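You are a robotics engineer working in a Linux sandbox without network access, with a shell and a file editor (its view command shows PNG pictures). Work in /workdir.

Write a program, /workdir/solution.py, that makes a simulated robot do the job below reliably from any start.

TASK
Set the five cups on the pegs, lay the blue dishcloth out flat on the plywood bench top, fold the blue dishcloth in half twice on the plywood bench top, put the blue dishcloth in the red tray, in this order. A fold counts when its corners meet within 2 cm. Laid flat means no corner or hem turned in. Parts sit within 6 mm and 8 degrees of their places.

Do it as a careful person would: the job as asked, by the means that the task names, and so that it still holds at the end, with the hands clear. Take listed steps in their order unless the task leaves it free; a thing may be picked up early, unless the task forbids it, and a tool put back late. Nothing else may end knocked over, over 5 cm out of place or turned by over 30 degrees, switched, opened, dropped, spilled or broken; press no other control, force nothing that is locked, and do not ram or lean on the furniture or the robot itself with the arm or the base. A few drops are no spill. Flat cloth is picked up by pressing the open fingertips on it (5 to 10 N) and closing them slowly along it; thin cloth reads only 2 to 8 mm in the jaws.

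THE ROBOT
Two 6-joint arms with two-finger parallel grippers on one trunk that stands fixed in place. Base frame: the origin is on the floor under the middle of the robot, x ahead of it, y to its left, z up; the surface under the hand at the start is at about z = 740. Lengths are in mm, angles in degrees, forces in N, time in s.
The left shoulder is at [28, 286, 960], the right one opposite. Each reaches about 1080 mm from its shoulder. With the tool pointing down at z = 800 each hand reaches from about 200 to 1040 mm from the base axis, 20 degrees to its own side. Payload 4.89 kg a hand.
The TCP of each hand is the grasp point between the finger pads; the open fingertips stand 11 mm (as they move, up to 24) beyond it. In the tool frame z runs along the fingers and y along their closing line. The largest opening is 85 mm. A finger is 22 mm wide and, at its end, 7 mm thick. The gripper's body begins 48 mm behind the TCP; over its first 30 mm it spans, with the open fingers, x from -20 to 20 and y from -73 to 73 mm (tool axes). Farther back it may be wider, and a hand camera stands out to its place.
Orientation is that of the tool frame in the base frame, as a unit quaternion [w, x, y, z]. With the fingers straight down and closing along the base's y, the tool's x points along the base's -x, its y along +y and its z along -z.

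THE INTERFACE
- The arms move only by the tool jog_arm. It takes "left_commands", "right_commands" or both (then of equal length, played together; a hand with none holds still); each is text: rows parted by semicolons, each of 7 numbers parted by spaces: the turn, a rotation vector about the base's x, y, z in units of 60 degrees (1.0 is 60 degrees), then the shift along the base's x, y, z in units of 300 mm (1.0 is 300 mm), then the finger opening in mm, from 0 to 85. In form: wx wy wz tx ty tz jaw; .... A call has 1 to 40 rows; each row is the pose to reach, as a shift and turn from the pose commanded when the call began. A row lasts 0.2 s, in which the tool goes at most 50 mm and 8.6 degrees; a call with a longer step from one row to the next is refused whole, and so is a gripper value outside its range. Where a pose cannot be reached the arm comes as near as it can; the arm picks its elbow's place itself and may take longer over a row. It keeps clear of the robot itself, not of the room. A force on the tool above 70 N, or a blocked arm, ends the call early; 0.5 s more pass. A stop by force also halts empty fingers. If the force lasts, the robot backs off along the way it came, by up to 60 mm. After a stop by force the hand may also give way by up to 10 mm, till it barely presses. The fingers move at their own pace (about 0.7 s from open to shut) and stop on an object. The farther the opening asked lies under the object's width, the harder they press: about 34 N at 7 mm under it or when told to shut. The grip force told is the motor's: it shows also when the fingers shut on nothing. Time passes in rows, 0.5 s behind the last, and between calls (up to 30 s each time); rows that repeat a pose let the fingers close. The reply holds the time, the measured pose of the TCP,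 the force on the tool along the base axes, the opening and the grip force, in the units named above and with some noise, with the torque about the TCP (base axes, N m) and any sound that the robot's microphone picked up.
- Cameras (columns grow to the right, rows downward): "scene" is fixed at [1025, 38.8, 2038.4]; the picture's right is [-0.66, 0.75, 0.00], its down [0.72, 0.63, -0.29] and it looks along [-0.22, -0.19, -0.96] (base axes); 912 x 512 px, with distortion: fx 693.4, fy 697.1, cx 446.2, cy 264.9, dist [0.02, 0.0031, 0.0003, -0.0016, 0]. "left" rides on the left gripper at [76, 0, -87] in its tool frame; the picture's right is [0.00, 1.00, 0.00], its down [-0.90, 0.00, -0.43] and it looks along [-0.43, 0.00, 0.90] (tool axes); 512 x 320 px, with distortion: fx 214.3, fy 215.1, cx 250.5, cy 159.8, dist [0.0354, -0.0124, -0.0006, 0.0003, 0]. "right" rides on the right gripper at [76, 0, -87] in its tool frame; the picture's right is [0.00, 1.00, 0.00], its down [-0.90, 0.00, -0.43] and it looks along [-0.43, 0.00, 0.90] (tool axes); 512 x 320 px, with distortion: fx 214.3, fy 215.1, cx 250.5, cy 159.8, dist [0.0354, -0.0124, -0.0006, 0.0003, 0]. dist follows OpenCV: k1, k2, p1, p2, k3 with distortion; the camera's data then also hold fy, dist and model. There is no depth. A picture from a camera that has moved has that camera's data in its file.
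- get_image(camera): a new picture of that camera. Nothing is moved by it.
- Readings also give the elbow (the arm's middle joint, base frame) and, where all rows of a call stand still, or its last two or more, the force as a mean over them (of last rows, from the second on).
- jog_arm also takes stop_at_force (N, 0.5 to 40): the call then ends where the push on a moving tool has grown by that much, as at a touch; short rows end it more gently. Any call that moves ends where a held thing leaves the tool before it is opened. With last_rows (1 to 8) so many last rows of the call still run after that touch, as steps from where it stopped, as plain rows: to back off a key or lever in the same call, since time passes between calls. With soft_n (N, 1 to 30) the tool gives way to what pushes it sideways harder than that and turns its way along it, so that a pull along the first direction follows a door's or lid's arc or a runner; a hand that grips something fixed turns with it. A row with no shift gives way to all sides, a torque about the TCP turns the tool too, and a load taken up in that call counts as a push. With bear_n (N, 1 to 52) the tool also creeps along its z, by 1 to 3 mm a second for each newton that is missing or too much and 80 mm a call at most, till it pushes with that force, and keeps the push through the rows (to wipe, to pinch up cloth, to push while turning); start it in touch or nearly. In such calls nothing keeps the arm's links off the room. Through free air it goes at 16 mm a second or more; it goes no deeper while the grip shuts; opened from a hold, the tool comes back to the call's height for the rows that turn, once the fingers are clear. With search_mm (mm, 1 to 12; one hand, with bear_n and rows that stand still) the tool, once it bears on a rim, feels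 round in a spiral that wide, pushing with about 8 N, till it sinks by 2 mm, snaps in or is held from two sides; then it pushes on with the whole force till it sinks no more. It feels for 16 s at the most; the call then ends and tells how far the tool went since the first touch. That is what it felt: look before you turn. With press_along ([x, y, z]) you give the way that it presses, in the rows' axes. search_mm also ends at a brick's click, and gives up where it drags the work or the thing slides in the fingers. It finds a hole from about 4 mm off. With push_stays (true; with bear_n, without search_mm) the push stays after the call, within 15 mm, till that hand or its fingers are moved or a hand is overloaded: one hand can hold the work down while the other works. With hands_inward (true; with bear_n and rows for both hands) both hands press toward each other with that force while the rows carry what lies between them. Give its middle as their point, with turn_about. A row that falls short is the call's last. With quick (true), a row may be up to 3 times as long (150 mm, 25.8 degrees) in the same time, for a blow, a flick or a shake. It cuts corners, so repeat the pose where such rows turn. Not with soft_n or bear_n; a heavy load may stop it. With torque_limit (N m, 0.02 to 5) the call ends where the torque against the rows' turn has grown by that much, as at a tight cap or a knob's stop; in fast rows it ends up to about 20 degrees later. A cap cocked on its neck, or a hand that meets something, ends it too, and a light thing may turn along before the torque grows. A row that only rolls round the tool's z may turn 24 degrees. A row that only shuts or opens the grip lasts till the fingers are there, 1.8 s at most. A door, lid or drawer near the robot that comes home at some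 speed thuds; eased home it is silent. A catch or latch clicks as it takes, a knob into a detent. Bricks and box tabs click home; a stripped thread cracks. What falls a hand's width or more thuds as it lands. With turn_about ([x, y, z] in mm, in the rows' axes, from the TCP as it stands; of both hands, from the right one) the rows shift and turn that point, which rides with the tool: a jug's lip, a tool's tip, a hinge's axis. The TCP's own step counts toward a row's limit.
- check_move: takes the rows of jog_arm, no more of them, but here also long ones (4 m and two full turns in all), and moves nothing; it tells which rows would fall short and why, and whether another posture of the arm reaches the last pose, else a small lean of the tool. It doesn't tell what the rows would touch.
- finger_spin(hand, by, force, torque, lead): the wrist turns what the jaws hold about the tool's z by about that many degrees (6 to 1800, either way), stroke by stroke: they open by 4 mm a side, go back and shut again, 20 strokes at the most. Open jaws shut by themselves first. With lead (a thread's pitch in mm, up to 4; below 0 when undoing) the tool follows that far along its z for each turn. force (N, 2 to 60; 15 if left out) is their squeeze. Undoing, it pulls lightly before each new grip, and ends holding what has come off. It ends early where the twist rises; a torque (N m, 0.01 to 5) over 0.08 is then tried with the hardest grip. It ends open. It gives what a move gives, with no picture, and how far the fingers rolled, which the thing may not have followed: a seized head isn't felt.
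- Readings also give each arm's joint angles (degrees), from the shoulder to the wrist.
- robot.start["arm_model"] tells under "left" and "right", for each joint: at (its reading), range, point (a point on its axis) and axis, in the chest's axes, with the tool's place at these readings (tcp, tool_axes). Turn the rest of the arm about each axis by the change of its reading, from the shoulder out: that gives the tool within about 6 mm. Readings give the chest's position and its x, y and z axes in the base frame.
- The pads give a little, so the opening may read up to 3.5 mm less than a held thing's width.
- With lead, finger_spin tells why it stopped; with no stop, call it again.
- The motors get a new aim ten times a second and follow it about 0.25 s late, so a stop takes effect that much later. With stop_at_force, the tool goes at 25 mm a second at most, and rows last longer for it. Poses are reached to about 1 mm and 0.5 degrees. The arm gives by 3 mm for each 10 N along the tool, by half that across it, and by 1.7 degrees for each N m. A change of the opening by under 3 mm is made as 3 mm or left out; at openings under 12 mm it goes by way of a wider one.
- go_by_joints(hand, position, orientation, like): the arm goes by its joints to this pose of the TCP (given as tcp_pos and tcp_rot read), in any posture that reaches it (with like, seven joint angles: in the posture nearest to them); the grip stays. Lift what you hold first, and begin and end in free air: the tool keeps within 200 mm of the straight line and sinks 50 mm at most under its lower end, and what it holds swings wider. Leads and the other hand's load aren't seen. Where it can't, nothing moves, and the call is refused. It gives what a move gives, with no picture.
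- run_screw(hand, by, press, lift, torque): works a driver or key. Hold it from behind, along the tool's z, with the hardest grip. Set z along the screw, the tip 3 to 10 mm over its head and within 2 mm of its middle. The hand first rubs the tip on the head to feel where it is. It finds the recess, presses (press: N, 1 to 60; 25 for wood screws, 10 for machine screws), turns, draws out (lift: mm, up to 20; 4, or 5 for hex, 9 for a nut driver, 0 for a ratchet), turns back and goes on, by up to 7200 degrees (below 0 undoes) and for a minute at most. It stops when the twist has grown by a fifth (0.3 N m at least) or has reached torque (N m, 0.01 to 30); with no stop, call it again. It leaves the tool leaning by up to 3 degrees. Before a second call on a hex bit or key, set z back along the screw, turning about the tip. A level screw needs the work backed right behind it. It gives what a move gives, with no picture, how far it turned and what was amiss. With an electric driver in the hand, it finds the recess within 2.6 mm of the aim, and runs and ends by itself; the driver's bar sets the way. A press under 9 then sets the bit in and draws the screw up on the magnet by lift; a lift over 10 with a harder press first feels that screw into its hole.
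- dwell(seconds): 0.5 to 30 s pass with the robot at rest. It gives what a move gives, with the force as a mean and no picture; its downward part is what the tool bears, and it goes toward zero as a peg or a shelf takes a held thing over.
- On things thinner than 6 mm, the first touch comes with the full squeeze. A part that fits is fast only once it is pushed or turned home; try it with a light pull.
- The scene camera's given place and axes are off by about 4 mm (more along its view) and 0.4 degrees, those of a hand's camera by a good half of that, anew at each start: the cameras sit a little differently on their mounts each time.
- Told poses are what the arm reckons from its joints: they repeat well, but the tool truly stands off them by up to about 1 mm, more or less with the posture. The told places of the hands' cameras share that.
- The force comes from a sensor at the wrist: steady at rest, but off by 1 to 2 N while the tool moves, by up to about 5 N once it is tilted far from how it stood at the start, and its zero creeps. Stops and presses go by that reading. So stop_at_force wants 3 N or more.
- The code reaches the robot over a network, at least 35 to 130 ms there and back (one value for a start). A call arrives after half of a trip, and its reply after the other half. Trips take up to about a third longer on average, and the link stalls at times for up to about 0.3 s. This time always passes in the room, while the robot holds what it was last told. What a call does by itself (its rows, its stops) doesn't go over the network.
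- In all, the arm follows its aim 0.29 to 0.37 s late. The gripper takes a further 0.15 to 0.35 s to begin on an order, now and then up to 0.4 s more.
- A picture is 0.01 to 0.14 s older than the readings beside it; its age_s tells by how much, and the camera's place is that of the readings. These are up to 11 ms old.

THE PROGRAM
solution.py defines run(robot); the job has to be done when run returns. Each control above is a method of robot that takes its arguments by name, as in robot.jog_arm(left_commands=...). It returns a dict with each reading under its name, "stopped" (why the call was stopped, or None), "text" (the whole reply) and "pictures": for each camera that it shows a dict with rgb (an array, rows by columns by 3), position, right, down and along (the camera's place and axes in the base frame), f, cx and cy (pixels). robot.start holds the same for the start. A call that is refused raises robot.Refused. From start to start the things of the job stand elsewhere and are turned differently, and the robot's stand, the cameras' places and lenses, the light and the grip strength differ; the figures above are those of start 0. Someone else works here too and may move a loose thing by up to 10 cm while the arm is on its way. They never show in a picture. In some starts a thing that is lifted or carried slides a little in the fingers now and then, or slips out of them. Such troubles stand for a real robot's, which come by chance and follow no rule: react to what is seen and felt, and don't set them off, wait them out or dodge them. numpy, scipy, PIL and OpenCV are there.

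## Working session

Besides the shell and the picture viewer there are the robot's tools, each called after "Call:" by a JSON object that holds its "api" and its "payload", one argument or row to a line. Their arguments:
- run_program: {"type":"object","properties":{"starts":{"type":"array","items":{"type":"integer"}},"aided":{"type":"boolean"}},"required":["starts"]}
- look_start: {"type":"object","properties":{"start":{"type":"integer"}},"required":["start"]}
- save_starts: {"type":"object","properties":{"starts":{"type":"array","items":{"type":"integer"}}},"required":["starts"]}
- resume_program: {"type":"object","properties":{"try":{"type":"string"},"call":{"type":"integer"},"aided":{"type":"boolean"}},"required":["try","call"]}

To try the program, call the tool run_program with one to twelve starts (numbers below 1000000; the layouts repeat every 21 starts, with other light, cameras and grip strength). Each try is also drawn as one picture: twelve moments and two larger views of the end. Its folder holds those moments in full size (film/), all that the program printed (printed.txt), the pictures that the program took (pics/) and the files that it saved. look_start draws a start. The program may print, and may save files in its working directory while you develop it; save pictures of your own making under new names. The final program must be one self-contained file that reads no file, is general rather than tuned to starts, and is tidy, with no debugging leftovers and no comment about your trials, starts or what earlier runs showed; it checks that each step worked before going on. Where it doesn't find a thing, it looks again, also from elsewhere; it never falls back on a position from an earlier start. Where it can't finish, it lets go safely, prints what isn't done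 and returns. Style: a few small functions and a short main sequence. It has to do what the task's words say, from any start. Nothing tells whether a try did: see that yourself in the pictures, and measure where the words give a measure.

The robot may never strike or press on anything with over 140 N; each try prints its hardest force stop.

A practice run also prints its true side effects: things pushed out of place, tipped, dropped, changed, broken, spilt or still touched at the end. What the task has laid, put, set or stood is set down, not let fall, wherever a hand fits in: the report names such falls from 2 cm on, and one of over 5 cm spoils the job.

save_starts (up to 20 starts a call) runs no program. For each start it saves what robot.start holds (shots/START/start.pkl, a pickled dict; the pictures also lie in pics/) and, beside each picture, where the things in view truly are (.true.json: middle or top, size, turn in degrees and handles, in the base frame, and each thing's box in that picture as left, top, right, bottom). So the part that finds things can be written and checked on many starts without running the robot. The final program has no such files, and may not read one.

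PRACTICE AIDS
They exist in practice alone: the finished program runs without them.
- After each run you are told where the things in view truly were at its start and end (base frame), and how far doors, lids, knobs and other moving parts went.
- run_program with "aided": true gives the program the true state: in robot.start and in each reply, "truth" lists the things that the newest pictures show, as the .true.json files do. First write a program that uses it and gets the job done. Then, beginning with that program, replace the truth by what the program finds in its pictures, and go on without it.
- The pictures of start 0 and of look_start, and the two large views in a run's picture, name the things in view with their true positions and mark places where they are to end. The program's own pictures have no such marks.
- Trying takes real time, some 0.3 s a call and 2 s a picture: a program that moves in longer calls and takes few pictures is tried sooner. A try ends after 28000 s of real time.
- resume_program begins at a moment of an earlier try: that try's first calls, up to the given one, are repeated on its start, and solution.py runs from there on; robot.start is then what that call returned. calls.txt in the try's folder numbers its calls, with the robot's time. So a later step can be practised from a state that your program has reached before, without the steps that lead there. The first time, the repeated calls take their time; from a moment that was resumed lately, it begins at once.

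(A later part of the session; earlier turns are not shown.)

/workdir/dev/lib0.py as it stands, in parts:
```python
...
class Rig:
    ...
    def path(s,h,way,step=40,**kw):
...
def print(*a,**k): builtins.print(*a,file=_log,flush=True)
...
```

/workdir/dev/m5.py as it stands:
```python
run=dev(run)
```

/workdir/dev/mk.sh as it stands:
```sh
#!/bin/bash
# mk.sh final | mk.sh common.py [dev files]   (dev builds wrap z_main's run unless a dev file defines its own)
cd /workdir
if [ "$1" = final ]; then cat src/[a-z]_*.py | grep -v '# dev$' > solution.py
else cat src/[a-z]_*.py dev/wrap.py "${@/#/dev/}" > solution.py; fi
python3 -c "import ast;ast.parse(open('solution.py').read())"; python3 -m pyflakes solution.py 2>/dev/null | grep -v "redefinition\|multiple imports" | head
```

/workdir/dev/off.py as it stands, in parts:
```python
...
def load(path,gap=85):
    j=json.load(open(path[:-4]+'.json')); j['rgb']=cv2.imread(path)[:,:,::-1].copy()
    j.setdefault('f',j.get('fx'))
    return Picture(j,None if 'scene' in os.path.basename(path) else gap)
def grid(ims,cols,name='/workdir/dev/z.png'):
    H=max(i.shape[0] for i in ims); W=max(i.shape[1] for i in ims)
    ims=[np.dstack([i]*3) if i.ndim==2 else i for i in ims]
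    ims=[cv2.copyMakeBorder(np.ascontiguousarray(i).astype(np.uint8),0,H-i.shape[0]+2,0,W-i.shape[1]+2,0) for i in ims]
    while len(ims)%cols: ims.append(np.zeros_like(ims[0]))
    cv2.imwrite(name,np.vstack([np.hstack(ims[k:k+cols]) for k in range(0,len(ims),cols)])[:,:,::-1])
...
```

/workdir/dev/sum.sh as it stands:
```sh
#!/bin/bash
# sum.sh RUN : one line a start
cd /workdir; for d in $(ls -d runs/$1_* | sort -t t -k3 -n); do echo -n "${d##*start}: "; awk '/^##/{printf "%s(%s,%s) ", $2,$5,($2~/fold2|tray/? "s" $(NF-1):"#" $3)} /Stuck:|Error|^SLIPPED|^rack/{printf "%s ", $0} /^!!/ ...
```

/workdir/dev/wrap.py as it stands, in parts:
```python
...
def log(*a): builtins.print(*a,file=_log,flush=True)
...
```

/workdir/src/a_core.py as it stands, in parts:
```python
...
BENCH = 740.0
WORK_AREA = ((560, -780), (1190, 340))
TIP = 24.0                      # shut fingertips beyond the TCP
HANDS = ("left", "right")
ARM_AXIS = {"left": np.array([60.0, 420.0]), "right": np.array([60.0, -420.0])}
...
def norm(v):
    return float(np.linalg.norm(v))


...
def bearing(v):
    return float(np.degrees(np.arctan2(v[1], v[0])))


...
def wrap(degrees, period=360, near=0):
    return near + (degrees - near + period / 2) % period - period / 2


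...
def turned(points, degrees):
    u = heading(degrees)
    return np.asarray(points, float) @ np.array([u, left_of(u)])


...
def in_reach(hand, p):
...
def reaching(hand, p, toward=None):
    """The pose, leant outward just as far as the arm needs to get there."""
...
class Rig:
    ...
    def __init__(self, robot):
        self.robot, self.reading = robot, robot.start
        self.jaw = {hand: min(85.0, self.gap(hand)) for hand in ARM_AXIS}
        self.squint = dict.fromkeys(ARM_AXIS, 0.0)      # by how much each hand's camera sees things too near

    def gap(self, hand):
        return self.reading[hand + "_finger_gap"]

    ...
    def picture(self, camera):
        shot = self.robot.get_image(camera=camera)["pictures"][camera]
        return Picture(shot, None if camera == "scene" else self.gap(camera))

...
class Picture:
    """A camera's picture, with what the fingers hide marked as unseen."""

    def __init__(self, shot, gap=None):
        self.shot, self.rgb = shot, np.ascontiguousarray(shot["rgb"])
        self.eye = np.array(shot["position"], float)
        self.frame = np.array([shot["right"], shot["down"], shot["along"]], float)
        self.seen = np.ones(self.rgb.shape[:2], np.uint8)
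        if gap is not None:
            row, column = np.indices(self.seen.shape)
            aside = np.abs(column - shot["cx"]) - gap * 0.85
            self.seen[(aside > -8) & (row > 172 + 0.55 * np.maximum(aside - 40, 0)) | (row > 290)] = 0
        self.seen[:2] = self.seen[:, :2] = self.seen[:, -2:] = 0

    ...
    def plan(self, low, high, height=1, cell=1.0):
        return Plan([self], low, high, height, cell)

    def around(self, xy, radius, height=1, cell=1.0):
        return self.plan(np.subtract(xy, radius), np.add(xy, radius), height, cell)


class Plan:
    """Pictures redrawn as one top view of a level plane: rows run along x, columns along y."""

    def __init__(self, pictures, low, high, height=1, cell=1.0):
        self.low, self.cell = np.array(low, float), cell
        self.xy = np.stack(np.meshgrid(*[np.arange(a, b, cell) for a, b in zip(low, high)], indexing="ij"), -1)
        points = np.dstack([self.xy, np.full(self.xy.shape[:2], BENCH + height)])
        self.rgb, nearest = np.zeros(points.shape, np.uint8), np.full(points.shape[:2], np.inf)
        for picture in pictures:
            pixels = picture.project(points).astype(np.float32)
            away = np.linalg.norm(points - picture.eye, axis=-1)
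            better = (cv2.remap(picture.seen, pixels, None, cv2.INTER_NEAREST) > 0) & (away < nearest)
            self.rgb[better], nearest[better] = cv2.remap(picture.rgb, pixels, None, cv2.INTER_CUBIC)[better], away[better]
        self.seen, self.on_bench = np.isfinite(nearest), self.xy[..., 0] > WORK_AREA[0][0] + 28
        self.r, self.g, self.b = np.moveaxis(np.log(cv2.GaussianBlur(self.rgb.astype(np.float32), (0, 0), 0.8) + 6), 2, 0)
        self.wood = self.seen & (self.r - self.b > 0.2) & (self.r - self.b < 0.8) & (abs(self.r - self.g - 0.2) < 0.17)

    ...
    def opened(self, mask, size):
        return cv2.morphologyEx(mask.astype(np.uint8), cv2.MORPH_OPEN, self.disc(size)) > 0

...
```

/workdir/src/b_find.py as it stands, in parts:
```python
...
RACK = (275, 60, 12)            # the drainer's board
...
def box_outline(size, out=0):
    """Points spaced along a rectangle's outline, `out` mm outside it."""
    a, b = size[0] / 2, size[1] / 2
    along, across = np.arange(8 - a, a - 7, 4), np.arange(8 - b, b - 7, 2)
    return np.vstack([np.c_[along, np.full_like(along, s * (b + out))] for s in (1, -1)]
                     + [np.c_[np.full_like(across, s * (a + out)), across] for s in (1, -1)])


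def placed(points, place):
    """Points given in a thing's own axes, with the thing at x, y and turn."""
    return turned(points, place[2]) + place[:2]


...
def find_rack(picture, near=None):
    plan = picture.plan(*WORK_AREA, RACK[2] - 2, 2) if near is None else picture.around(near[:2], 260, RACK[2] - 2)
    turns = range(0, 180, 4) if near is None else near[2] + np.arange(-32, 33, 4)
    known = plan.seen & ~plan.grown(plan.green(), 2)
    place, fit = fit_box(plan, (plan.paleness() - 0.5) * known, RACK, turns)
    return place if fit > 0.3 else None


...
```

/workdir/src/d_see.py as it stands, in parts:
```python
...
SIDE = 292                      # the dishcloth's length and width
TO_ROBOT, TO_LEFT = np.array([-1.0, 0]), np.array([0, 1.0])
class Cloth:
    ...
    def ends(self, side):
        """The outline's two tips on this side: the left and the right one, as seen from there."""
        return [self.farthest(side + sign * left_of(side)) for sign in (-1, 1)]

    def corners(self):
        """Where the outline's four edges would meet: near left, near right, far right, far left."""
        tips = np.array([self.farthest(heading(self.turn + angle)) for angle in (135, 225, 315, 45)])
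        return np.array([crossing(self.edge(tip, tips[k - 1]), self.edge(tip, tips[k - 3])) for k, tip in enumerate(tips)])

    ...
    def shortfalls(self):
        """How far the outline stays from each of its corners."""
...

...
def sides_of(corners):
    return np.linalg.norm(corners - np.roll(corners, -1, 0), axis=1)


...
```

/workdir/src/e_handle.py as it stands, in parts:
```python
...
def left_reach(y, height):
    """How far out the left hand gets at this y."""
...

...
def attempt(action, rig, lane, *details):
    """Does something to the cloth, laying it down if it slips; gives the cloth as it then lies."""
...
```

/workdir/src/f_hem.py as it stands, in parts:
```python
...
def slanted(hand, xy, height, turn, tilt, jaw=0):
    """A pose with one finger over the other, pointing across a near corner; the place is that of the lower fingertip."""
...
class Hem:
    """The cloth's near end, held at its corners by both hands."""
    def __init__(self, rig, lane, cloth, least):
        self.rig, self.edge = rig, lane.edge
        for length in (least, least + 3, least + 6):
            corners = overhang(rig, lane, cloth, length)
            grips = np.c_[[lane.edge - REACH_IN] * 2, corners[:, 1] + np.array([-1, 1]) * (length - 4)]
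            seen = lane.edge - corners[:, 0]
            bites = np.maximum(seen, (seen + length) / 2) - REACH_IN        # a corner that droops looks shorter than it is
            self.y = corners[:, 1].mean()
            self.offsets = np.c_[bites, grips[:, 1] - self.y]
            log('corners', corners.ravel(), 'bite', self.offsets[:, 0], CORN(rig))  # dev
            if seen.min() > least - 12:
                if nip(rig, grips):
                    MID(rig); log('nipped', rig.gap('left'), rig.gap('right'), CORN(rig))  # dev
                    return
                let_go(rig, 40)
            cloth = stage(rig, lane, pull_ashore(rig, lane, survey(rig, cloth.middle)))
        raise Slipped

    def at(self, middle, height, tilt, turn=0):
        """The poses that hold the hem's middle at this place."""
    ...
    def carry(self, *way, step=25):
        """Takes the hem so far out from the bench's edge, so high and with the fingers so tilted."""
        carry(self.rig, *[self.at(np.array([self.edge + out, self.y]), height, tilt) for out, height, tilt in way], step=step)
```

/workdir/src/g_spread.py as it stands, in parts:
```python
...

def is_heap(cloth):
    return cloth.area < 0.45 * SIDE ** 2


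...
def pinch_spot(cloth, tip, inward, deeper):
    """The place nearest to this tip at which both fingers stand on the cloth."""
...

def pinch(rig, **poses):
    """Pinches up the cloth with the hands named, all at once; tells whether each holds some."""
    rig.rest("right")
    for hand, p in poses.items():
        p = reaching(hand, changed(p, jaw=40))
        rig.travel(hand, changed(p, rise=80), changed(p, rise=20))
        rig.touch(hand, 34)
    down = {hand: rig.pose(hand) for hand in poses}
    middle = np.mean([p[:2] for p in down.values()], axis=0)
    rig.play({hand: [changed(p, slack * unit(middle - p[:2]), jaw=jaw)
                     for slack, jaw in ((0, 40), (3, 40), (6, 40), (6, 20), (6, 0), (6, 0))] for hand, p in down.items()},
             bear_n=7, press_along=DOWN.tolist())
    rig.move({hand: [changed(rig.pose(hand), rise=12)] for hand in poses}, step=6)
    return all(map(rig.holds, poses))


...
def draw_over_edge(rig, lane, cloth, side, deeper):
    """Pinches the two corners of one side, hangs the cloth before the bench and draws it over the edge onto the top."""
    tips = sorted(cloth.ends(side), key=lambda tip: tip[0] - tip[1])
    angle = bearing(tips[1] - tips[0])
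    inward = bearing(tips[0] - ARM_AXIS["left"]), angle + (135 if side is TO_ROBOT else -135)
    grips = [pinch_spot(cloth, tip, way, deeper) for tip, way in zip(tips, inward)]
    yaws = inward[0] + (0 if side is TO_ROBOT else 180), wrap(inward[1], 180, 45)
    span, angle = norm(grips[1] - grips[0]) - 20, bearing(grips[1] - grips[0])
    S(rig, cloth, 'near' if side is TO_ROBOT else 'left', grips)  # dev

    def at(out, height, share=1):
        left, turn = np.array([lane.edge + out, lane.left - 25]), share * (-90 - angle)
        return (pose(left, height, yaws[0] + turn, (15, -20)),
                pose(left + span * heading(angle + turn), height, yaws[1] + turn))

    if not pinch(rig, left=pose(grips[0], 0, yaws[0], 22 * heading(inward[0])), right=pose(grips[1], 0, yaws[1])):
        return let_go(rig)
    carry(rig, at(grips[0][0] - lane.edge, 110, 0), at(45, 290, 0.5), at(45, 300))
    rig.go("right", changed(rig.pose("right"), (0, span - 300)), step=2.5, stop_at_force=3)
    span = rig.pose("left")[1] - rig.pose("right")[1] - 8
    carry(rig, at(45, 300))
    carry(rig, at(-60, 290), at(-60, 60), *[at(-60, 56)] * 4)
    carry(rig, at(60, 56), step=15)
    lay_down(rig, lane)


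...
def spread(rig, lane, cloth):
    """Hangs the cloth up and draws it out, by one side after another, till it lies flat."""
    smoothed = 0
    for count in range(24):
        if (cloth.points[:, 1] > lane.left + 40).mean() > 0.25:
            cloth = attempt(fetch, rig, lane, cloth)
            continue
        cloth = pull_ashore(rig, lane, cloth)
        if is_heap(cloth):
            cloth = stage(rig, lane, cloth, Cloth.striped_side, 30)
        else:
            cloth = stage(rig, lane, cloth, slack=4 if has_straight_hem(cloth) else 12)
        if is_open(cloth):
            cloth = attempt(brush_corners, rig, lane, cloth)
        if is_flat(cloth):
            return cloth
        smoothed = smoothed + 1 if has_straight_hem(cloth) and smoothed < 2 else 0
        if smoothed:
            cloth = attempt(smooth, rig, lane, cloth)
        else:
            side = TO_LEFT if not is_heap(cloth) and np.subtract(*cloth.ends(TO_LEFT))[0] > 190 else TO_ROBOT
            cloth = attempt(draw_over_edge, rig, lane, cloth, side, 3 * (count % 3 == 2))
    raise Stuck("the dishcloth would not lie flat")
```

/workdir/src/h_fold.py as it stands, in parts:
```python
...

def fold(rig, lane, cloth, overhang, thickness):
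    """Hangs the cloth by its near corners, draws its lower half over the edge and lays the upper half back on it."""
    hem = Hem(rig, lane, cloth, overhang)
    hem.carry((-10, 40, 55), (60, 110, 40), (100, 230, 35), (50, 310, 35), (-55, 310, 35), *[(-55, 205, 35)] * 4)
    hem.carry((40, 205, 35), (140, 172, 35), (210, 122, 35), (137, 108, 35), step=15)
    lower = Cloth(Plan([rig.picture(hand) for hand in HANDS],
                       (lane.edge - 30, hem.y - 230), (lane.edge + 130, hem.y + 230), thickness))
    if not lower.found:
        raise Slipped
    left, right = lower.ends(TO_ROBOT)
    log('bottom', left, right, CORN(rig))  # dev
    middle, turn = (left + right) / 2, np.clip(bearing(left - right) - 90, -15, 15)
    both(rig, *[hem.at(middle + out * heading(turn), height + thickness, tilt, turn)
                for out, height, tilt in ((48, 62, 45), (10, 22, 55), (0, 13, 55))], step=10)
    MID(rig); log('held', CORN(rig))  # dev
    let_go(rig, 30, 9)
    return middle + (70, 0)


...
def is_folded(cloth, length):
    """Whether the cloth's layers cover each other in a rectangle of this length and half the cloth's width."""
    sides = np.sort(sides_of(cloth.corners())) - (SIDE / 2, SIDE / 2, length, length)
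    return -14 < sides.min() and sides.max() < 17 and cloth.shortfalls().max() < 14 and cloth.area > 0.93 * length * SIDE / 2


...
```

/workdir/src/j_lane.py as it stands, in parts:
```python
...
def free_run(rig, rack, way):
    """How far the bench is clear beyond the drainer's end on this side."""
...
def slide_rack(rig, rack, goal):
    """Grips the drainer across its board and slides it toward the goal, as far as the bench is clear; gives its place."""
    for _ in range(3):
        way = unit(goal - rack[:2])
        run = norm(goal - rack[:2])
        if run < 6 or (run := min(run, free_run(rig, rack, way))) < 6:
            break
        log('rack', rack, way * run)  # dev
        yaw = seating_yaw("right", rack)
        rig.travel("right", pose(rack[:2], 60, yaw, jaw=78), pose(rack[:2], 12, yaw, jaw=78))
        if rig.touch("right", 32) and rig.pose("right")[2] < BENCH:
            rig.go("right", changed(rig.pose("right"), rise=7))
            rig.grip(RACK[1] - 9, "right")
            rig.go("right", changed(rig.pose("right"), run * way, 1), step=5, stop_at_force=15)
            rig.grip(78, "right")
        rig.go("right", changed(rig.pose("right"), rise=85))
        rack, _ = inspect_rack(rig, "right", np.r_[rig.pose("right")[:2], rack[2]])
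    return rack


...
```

View /workdir/dev/z.png

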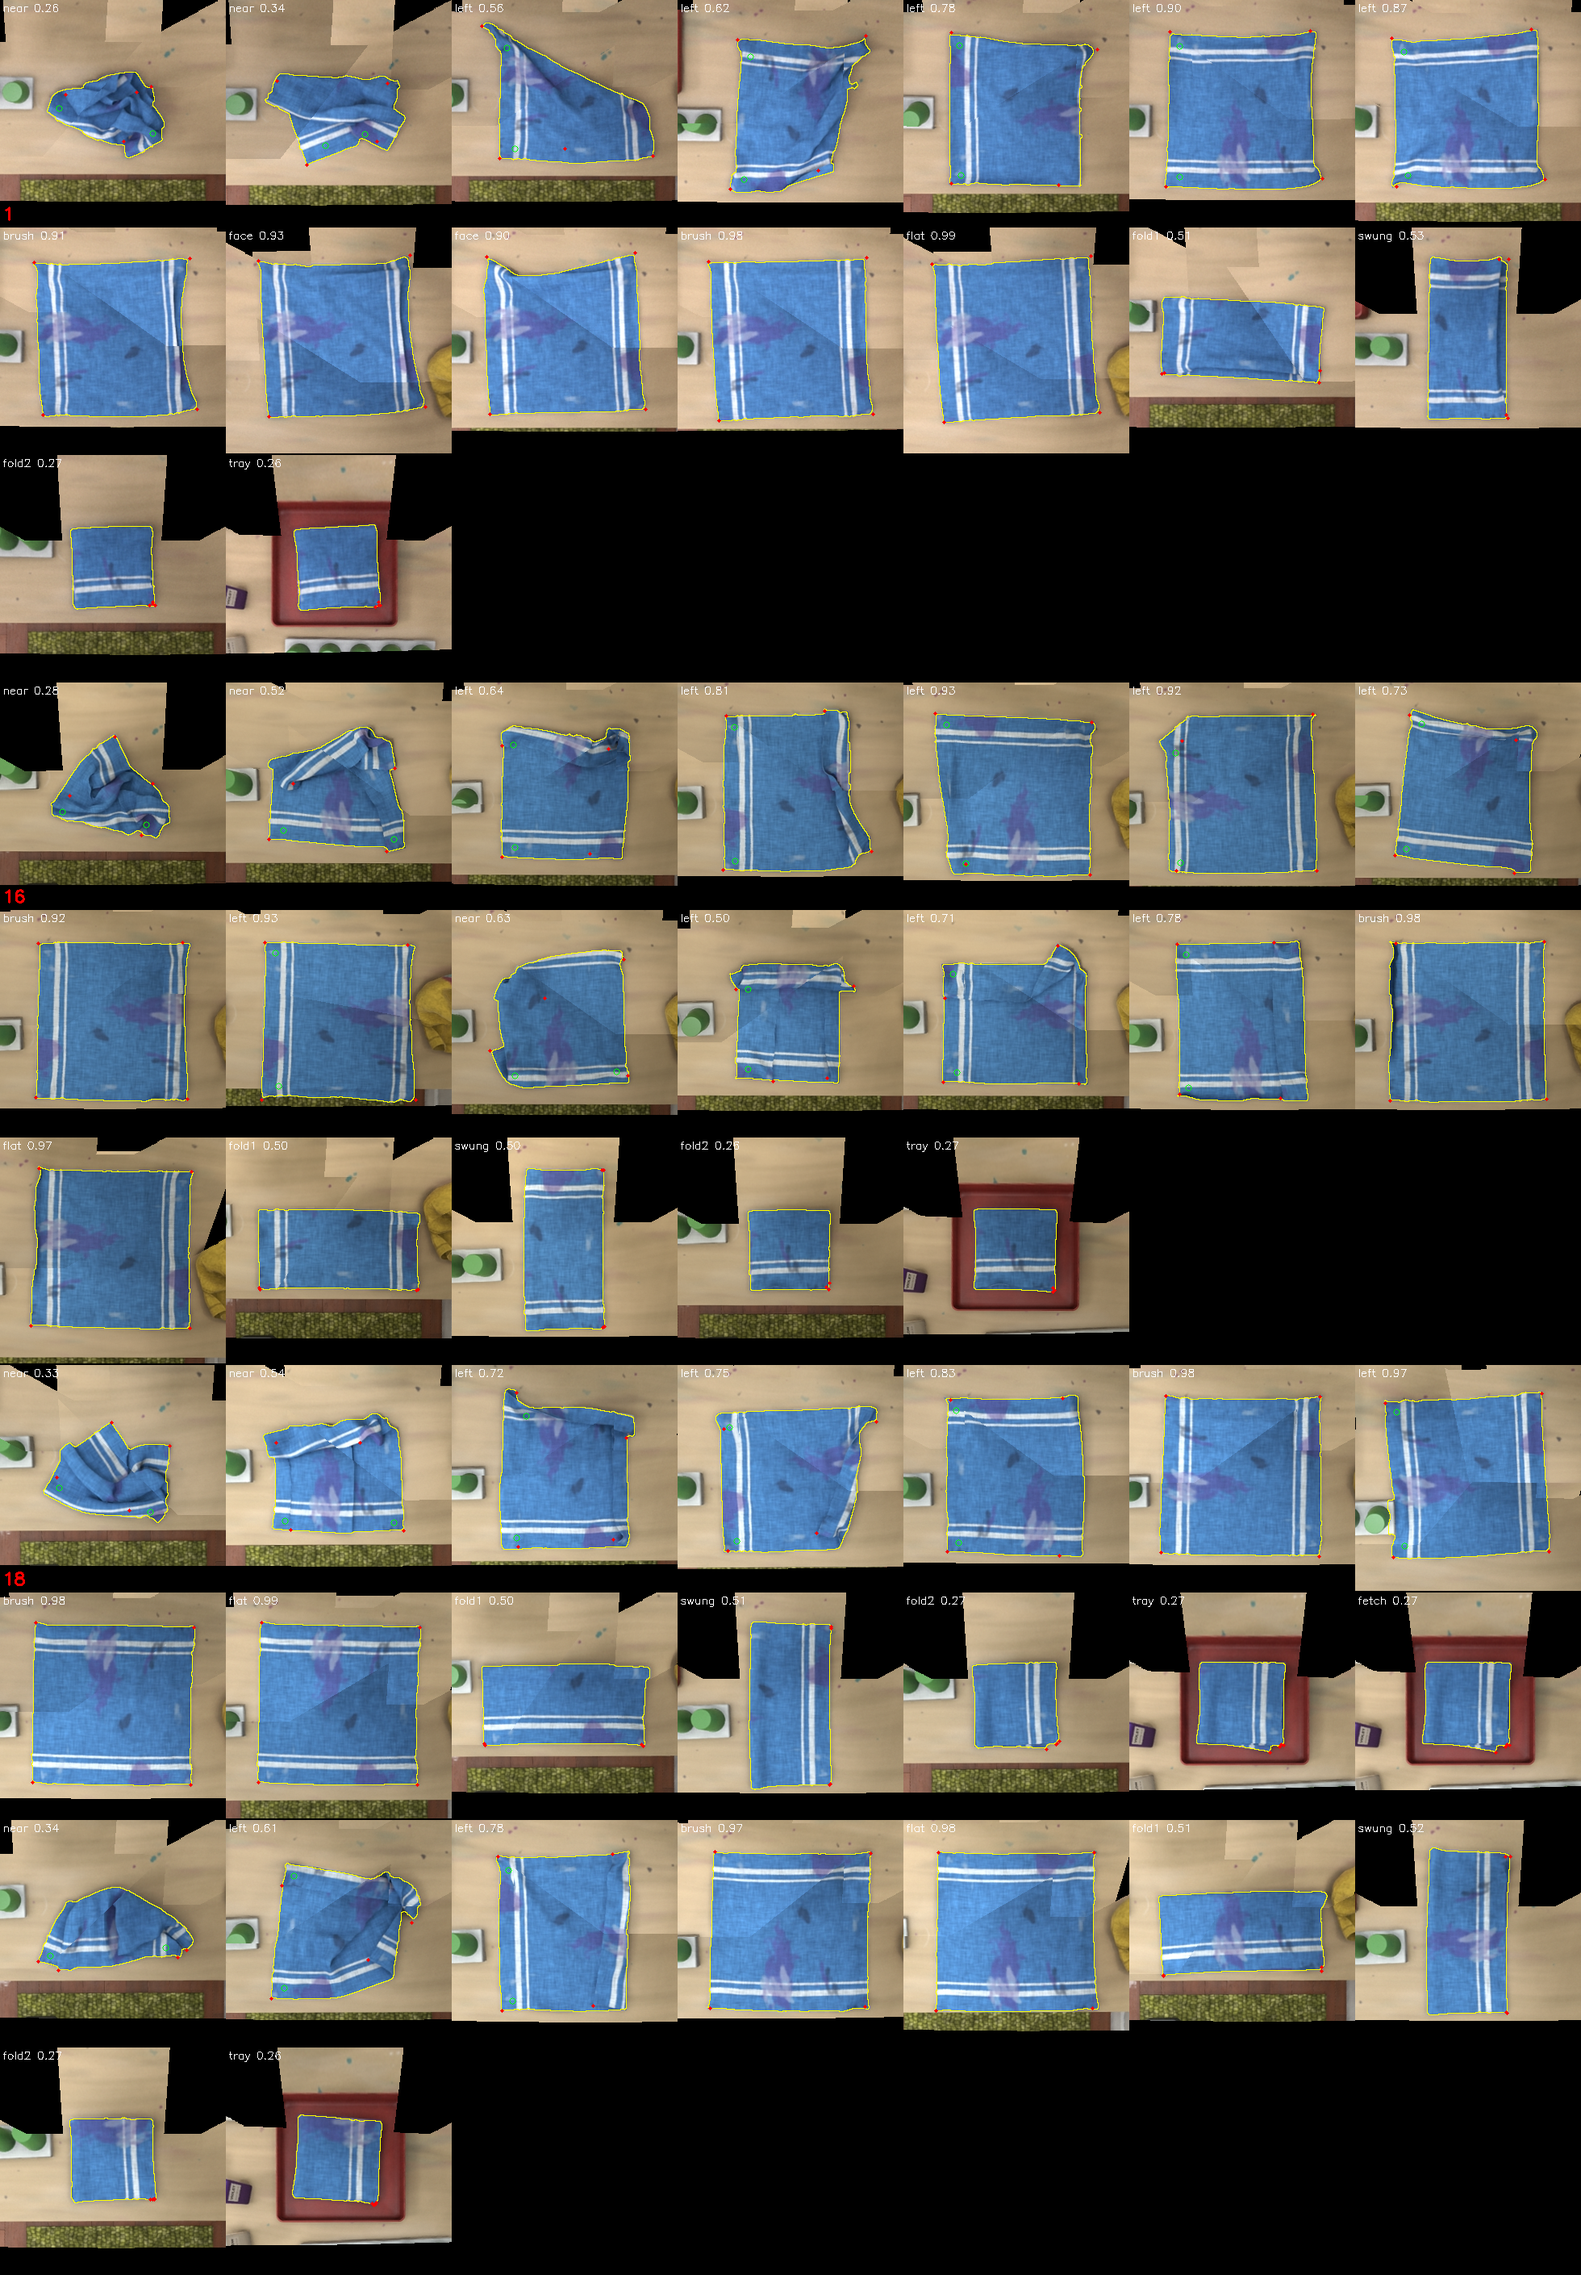

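```bash
cd /workdir && cat > dev/t2.py <<'E'
import sys; sys.path.insert(0,'/workdir/dev'); from off import *
for cam in ('scene','left','right'):
    rows=[]
    for s in range(40):
        f=glob.glob(f'/workdir/shots/{s}/pics/*{cam}.png')[0]; p=load(f)
        pl=p.plan((600,-700),(1100,300),1,4)
        m=pl.seen&(pl.r-pl.b>0.05)&(pl.r-pl.b<0.9)&(abs(pl.r-pl.g-0.2)<0.3)&(pl.g>4.2)
        rows.append((s,m.sum()/pl.seen.sum(),pl.wood.sum()/pl.seen.sum(),np.median((pl.r-pl.g)[m]),np.median((pl.r-pl.b)[m]),np.median(pl.g[m]),np.median((pl.r-pl.g)[pl.seen]),np.median((pl.r-pl.b)[pl.seen])))
    R=np.array(rows); np.set_printoptions(precision=2)
    print(cam,'\nmin',R.min(0)[1:],'\nmean',R.mean(0)[1:],'\nsd',R.std(0)[1:],'\nmax',R.max(0)[1:])
E
python3 dev/t2.py
```

```text
scene 
min [0.69 0.63 0.07 0.28 4.86 0.07 0.28] 
mean [0.78 0.72 0.14 0.37 5.06 0.14 0.38] 
sd [0.03 0.03 0.02 0.04 0.1  0.02 0.05] 
max [0.83 0.76 0.18 0.45 5.28 0.18 0.46]
left 
min [0.65 0.59 0.08 0.27 4.87 0.08 0.27] 
mean [0.77 0.65 0.14 0.38 5.1  0.14 0.38] 
sd [0.06 0.03 0.02 0.06 0.13 0.03 0.06] 
max [0.89 0.72 0.2  0.53 5.41 0.2  0.54]
right 
min [0.64 0.11 0.02 0.2  4.97 0.02 0.18] 
mean [0.81 0.74 0.14 0.38 5.18 0.13 0.37] 
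sd [0.05 0.11 0.04 0.07 0.12 0.04 0.07] 
max [0.96 0.91 0.27 0.59 5.43 0.27 0.58]
```

```bash
cd /workdir && cat > dev/t3.py <<'E'
import sys; sys.path.insert(0,'/workdir/dev'); from off import *
np.set_printoptions(precision=2)
for s in (17,20,7,1,2):
    rows=[]
    for f in sorted(glob.glob(f'/workdir/runs/048_start{s}/pics/*right.png'),key=lambda f:int(f.split('/')[-1].split('_')[0]))[:40]:
        p=load(f); pl=p.plan((600,-700),(1100,300),1,4)
        m=pl.seen&(pl.r-pl.b>0.05)&(pl.r-pl.b<0.9)&(abs(pl.r-pl.g-0.2)<0.3)&(pl.g>4.2)
        if m.sum()>500: rows.append((np.median((pl.r-pl.g)[m]),np.median((pl.r-pl.b)[m]),np.median(pl.g[m])))
    R=np.array(rows); print(s,'first',R[0],'mean',R.mean(0),'sd',R.std(0),'min',R.min(0),'max',R.max(0))
E
python3 dev/t3.py
```

```text
17 first [0.02 0.2  5.43] mean [0.03 0.22 5.17] sd [0.   0.01 0.08] min [0.02 0.2  5.  ] max [0.04 0.24 5.43]
20 first [0.11 0.27 5.27] mean [0.11 0.26 5.17] sd [0.   0.01 0.04] min [0.1  0.25 5.09] max [0.11 0.28 5.28]
7 first [0.1  0.28 5.24] mean [0.11 0.31 5.06] sd [0.01 0.02 0.07] min [0.08 0.27 4.88] max [0.12 0.35 5.24]
1 first [0.14 0.33 5.19] mean [0.14 0.33 5.09] sd [0.   0.01 0.06] min [0.13 0.31 4.95] max [0.15 0.36 5.2 ]
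2 first [0.11 0.34 5.27] mean [0.12 0.36 5.05] sd [0.   0.01 0.07] min [0.11 0.34 4.85] max [0.14 0.41 5.27]
```

```bash
cd /workdir && cat > dev/t4.py <<'E'
import sys; sys.path.insert(0,'/workdir/dev'); from off import *
for y in (-330,-350,-370,-390,-415):
    out=[]
    for o in range(230,100,-5):
        p=slanted('left',np.array([578+o+9,y]),122,0,35); q=reaching('left',p)
        if in_reach('left',q): out=(o,q[4:6]); break
    print(y,out,left_reach(y,122),left_reach(y,55))
E
python3 dev/t4.py; grep -c '!!.*far as' runs/048_*/log.txt | tr '\n' ' '; grep -h '!!.*as the arm' runs/048_start{7,3,5,16,18,1}/log.txt | cut -c1-200 | head
```

```text
-330 (230, array([ 30.4, -30.4])) 835 835
-350 (230, array([ 34.6, -34.7])) 815 815
-370 (225, array([ 40.6, -41.4])) 795 790
-390 (205, array([ 41.5, -43.3])) 775 770
-415 (175, array([ 40.2, -43.1])) 745 740
runs/048_start0/log.txt:0 runs/048_start1/log.txt:0 runs/048_start10/log.txt:0 runs/048_start16/log.txt:0 runs/048_start17/log.txt:23 runs/048_start18/log.txt:0 runs/048_start19/log.txt:0 runs/048_start2/log.txt:0 runs/048_start20/log.txt:0 runs/048_start3/log.txt:0 runs/048_start5/log.txt:0 runs/048_start7/log.txt:0 
```

```bash
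cd /workdir && python3 - <<'E'
import re
def sub(f,a,b):
    s=open(f).read(); assert s.count(a)==1,(f,a,s.count(a)); open(f,'w').write(s.replace(a,b))
A='src/a_core.py'
sub(A,'''        self.squint = dict.fromkeys(ARM_AXIS, 0.0)      # by how much each hand's camera sees things too near
''','''        self.squint = dict.fromkeys(ARM_AXIS, 0.0)      # by how much each hand's camera sees things too near
        self.gains = {camera: white_balance(shot) for camera, shot in robot.start["pictures"].items()}
''')
sub(A,'''        return Picture(shot, None if camera == "scene" else self.gap(camera))''','''        return Picture(shot, None if camera == "scene" else self.gap(camera), self.gains[camera])''')
sub(A,'''    def __init__(self, shot, gap=None):
        self.shot, self.rgb = shot, np.ascontiguousarray(shot["rgb"])''','''    def __init__(self, shot, gap=None, gains=1):
        self.shot, self.rgb = shot, np.clip(shot["rgb"] * gains, 0, 255).astype(np.uint8, order="C")''')
sub(A,'''(abs(self.r - self.g - 0.2) < 0.17)''','''(abs(self.r - self.g - 0.18) < 0.17)''')
sub(A,'''

class Plan:''','''

def white_balance(shot):
    """The factors for red, green and blue that take a camera's colour cast away, judged by the bench's wood."""
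    plan = Picture(shot).plan(*WORK_AREA, cell=4)
    lit = plan.seen & plan.on_bench & (plan.g > 4.4)
    return np.exp([np.clip(tint - np.median((channel - plan.g)[lit]), -0.25, 0.25) if lit.any() else 0
                   for tint, channel in zip(WOOD_TINT, (plan.r, plan.g, plan.b))])


class Plan:''')
sub(A,'''WORK_AREA = ((560, -780), (1190, 340))
''','''WORK_AREA = ((560, -780), (1190, 340))
WOOD_TINT = (0.14, 0, -0.24)    # the logarithms of the bench's red, green and blue over its green
''')
sub('src/b_find.py','np.arange(8 - a, a - 7, 4), np.arange(8 - b, b - 7, 2)','np.linspace(3 - a, a - 3, 60), np.linspace(3 - b, b - 3, 28)')
E
cat > dev/t5.py <<'E'
# rack fits in the runs' close pictures against the truth
import sys; sys.path.insert(0,'/workdir/dev'); from off import *
import re
E=[]
for d in sorted(glob.glob('/workdir/runs/048_*')):
    T=json.load(open(d+'/truths.json')); G={c:white_balance(load(d+f'/pics/000_{c}.png').shot) for c in('left','right','scene')}
    L=open(d+'/log.txt').read(); n=0; out=[]
    pics=sorted(glob.glob(d+'/pics/*.png'),key=lambda f:int(f.split('/')[-1].split('_')[0]))[3:]
    keys=sorted(T,key=int)
    for f,k in zip(pics,keys):
        t=[t for t in T[k] if 'drainer' in t['name']]
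        if not t or 'scene' in f: continue
        t=t[0]; p=load(f)
        if norm(p.eye[:2]-t['centre'][:2])>25 or abs(p.eye[2]-940)>8: continue
        p=Picture(p.shot,85,G['right' if 'right' in f else 'left'])
        r=find_rack(p,np.r_[t['centre'][:2],wrap(t['turn'],180,90)]+(4,-5,1))
        e=r[:2]-t['centre'][:2]; E.append(e); out.append('%.0f,%.0f'%tuple(e))
    print(d[-7:],np.round(G['right'],2).tolist(),' '.join(out))
print(np.mean(E,0),np.std(E,0))
E
python3 - <<'E'
import json; T=json.load(open('/workdir/runs/048_start20/truths.json')); k=list(T)[1]; print([t for t in T[k] if 'drain' in t['name']])
E
python3 dev/t5.py
```

```text
[{'name': 'cup drainer', 'centre': [729.0, -110.0, 761.0], 'size': [275.0, 60.0, 42.0], 'yaw': -91.0, 'tilt': 0, 'foot_top_z': [740.0, 782.0]}]Traceback (most recent call last):
  File "/workdir/dev/t5.py", line 16, in <module>
    r=find_rack(p,np.r_[t['centre'][:2],wrap(t['turn'],180,90)]+(4,-5,1))
                                             ~^^^^^^^^
KeyError: 'turn'
```

```bash
cd /workdir && sed -i "s/t\['turn'\]/t['yaw']/" dev/t5.py && python3 dev/t5.py
```

```text
_start0 [0.9800000190734863, 1.0, 1.0299999713897705] -3,-1 -3,-1 -2,-1 -2,-2 -2,-1 -2,-1 -3,-1 -3,-1
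_start1 [1.0, 1.0, 0.949999988079071] 2,1 2,1 2,1 2,1 2,1 2,1 2,1 2,1
start10 [0.9800000190734863, 1.0, 1.0399999618530273] 1,-0 1,-0 1,-0 1,-1 1,-0 2,-0 2,-1 1,-1 2,-1 2,-1
start16 [1.0700000524520874, 1.0, 0.9700000286102295] -1,-1 -1,-1 -1,-1 -1,-1 -1,-1 -1,-1 -1,-1 -1,-0 -1,-1
start17 [1.1200000047683716, 1.0, 0.9300000071525574] -3,-1 -3,-1 -3,-1 -3,-1 -3,-1 -3,-1 -3,-1 -3,-1
start18 [1.0299999713897705, 1.0, 0.9599999785423279] 1,-0 1,-0 2,-0 2,-0 2,-0 2,-0 2,-0 2,0
start19 [1.0399999618530273, 1.0, 1.0399999618530273] 2,-4 2,-4 2,-4 2,-4 2,-4 2,-4 2,-4 1,-4
_start2 [1.0299999713897705, 1.0, 0.9900000095367432] -3,-3 -3,-3 -3,-3 -3,-3 -3,-3 -3,-3 -3,-3 -2,-3
start20 [1.0299999713897705, 1.0, 0.9200000166893005] 1,1 0,1 1,1 0,1 1,1 1,1 1,1 0,1 1,1 1,2 1,1 0,2
_start3 [1.0, 1.0, 0.9599999785423279] -1,-2 -1,-1 -1,-1 -1,-2 -1,-2 -1,-2 -1,-1 -1,-1
_start5 [0.9900000095367432, 1.0, 1.059999942779541] 1,-1 1,-1 1,-1 1,-1 1,-1 2,-1 1,-1 1,-1 1,-1 2,-1 2,-1 1,-0
_start7 [1.0499999523162842, 1.0, 0.949999988079071] 0,0 1,0 1,0 1,0 1,0 0,0 1,1 1,-1 1,0 1,-0
[ 0.  -0.8] [1.8 1.4]
```

```bash
cd /workdir && python3 - <<'E'
def sub(f,a,b):
    s=open(f).read(); assert s.count(a)==1,(f,a,s.count(a)); open(f,'w').write(s.replace(a,b))
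G='src/g_spread.py'
sub(G,'''def pinch(rig, **poses):''','''def corner_grips(cloth, side, deeper=0):
    """Where the left and the right hand pinch the two corners of this side, and the way inward from each."""
    tips = sorted(cloth.ends(side), key=lambda tip: tip[0] - tip[1])
    inward = bearing(tips[0] - ARM_AXIS["left"]), bearing(tips[1] - tips[0]) + (135 if side is TO_ROBOT else -135)
    return [pinch_spot(cloth, tip, way, deeper) for tip, way in zip(tips, inward)], inward


def side_to_draw(cloth):
    """The side to hang the cloth by; None if neither has room for both hands."""
    long_left = not is_heap(cloth) and np.subtract(*cloth.ends(TO_LEFT))[0] > 190
    sides = (TO_LEFT, TO_ROBOT) if long_left else (TO_ROBOT, TO_LEFT)
    return next((side for side in sides if norm(np.subtract(*corner_grips(cloth, side, 3)[0])) > HANDS_APART), None)


def pinch(rig, **poses):''')
sub(G,'''    tips = sorted(cloth.ends(side), key=lambda tip: tip[0] - tip[1])
    angle = bearing(tips[1] - tips[0])
    inward = bearing(tips[0] - ARM_AXIS["left"]), angle + (135 if side is TO_ROBOT else -135)
    grips = [pinch_spot(cloth, tip, way, deeper) for tip, way in zip(tips, inward)]
    yaws =''','''    grips, inward = corner_grips(cloth, side, deeper)
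    yaws =''')
sub(G,'''def is_heap(cloth):''','''HANDS_APART = 95                # the least room between two pinches


def is_heap(cloth):''')
sub(G,'''    for count in range(24):
        if (cloth.points[:, 1] > lane.left + 40).mean() > 0.25:''','''    for count in range(40):
        if (cloth.points[:, 1] > lane.left + 40).mean() > 0.25 or count % 7 == 6 and cloth.area < 0.6 * SIDE ** 2:''')
sub(G,'''        else:
            side = TO_LEFT if not is_heap(cloth) and np.subtract(*cloth.ends(TO_LEFT))[0] > 190 else TO_ROBOT
            cloth = attempt(draw_over_edge, rig, lane, cloth, side, 3 * (count % 3 == 2))
''','''        elif (side := side_to_draw(cloth)) is not None:
            cloth = attempt(draw_over_edge, rig, lane, cloth, side, 3 * (count % 3 == 2))
        else:
            cloth = attempt(fetch, rig, lane, cloth)
''')
H='src/f_hem.py'
sub(H,'''            self.y = corners[:, 1].mean()
''','''            self.y, self.width = corners[:, 1].mean(), norm(corners[0] - corners[1])
''')
sub(H,'''        carry(self.rig, *[self.at(np.array([self.edge + out, self.y]), height, tilt) for out, height, tilt in way], step=step)''',
'''        limit = left_reach(self.y + self.offsets[0, 1], 120)
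        carry(self.rig, *[self.at(np.array([min(self.edge + out, limit), self.y]), height, tilt)
                          for out, height, tilt in way], step=step)''')
F='src/h_fold.py'
sub(F,'''def fold(rig, lane, cloth, overhang, thickness):''','''def fold(rig, lane, cloth, bite, thickness):''')
sub(F,'''Hem(rig, lane, cloth, overhang)''','''Hem(rig, lane, cloth, bite)''')
sub(F,'''    if not lower.found:
''','''    if not lower.found or abs(norm(np.subtract(*lower.ends(TO_ROBOT))) - hem.width) > 40:
''')
sub(F,'''    sides = np.sort(sides_of(cloth.corners())) - (SIDE / 2, SIDE / 2, length, length)
    return -14 < sides.min() and sides.max() < 17 and cloth.shortfalls().max() < 14 and cloth.area > 0.93 * length * SIDE / 2''',
'''    sides = np.array([SIDE / 2, SIDE / 2, length, length])
    excess = np.sort(sides_of(cloth.corners())) - sides
    return (abs(excess - 2) < 8 + 0.025 * sides).all() and cloth.shortfalls().max() < 9.5 and cloth.area > 0.93 * length * SIDE / 2''')
sub('src/j_lane.py','''        if run < 6 or (run := min(run, free_run(rig, rack, way))) < 6:''','''        if run < 10 or (run := min(run, free_run(rig, rack, way))) < 10:''')
E
cat > dev/t1.py <<'E'
import sys; sys.path.insert(0,'/workdir/dev'); from off import *
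ims=[]
for s,rack in((17,np.array([712,-234,90.])),(7,np.array([722,-207,95.])),(5,np.array([716,-350,94.]))):
  d=f'/workdir/runs/048_start{s}'; g=white_balance(load(d+'/pics/000_right.png').shot)
  for f in sorted(glob.glob(d+'/pics/*right.png'),key=lambda f:int(f.split('/')[-1].split('_')[0])):
    p=load(f)
    if abs(p.eye[2]-980)>3: continue
    p=Picture(p.shot,85,g); way=np.array([0,1. if p.eye[1]>rack[1] else -1])
    end = max(placed([(-RACK[0] / 2, 0), (RACK[0] / 2, 0)], rack), key=lambda xy: xy @ way)
    if way[1]<0: end=p.eye[:2]-60*way
    plan=p.around(end,260,0)
    ahead, aside = np.moveaxis(turned(plan.xy - end, -bearing(way)), -1, 0)
    things = plan.opened(plan.seen & ~plan.wood, 9) & (abs(aside) < RACK[1] / 2 + 8) & (ahead > 14)
    print(f[-13:],ahead[things].min(initial=260)); im=plan.rgb.copy(); im[things]=(im[things]*0.5+np.array([127,0,0])).astype(np.uint8)
    ims+=[up(im)[120:400]]
grid(ims,3)
E
python3 dev/t1.py
```

```text
093_right.png 68.0
511_right.png 14.000000000000002
093_right.png 35.00000000000003
106_right.png 14.000000000000027
353_right.png 260.0
108_right.png 260.0
498_right.png 14.000000000000028
```

View /workdir/dev/z.png

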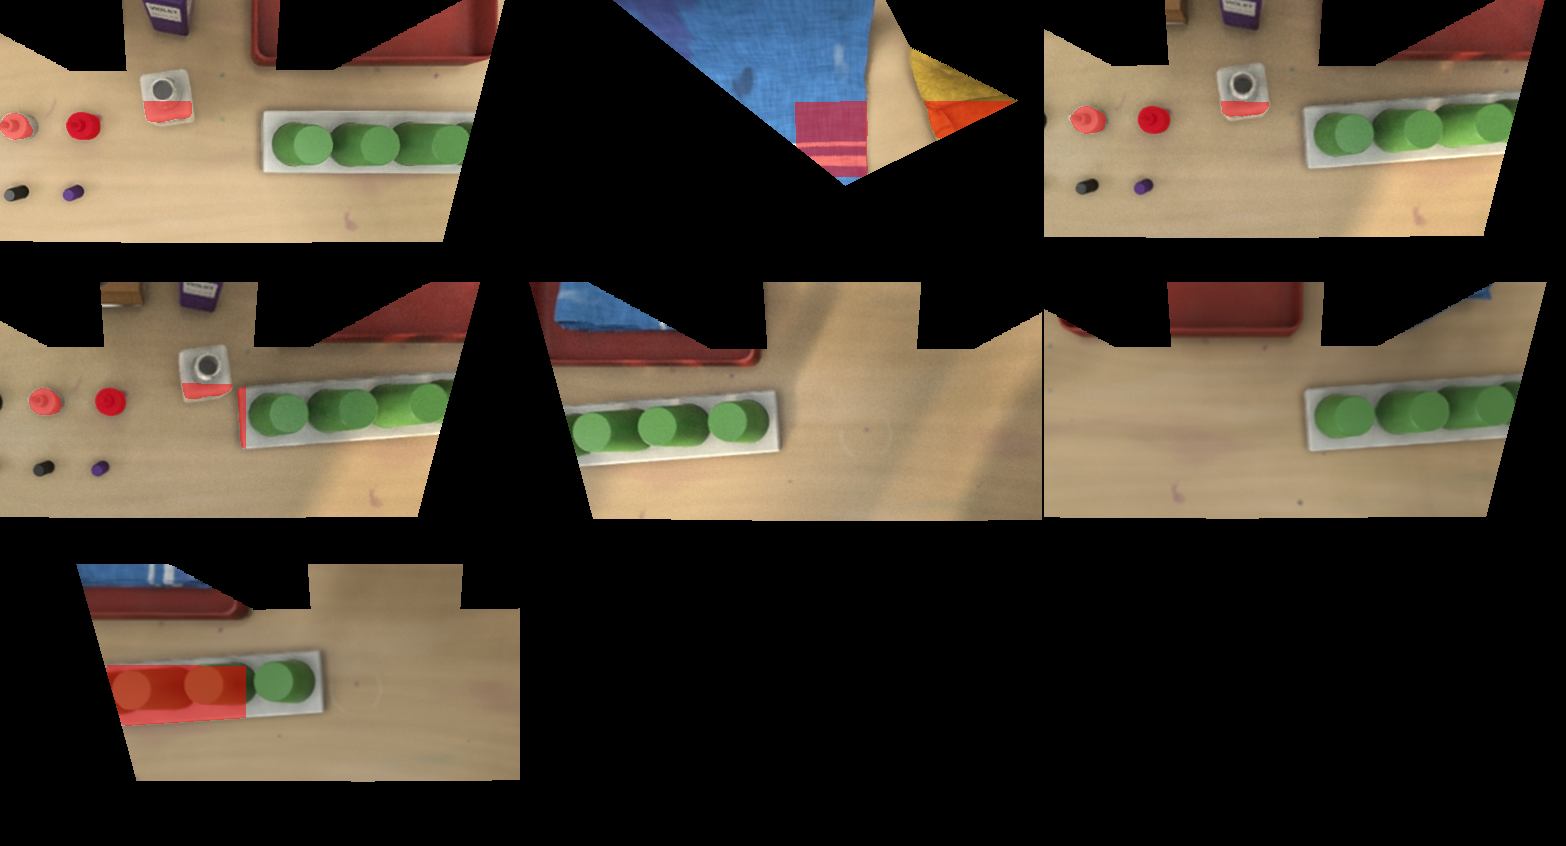

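```bash
cd /workdir && dev/mk.sh common.py m5.py && sed -i 's/\/^!!\/{printf/\/^!!\/ \&\& !\/folded yellow|drainer\/{printf/' dev/sum.sh
```

```text
(no output)
```

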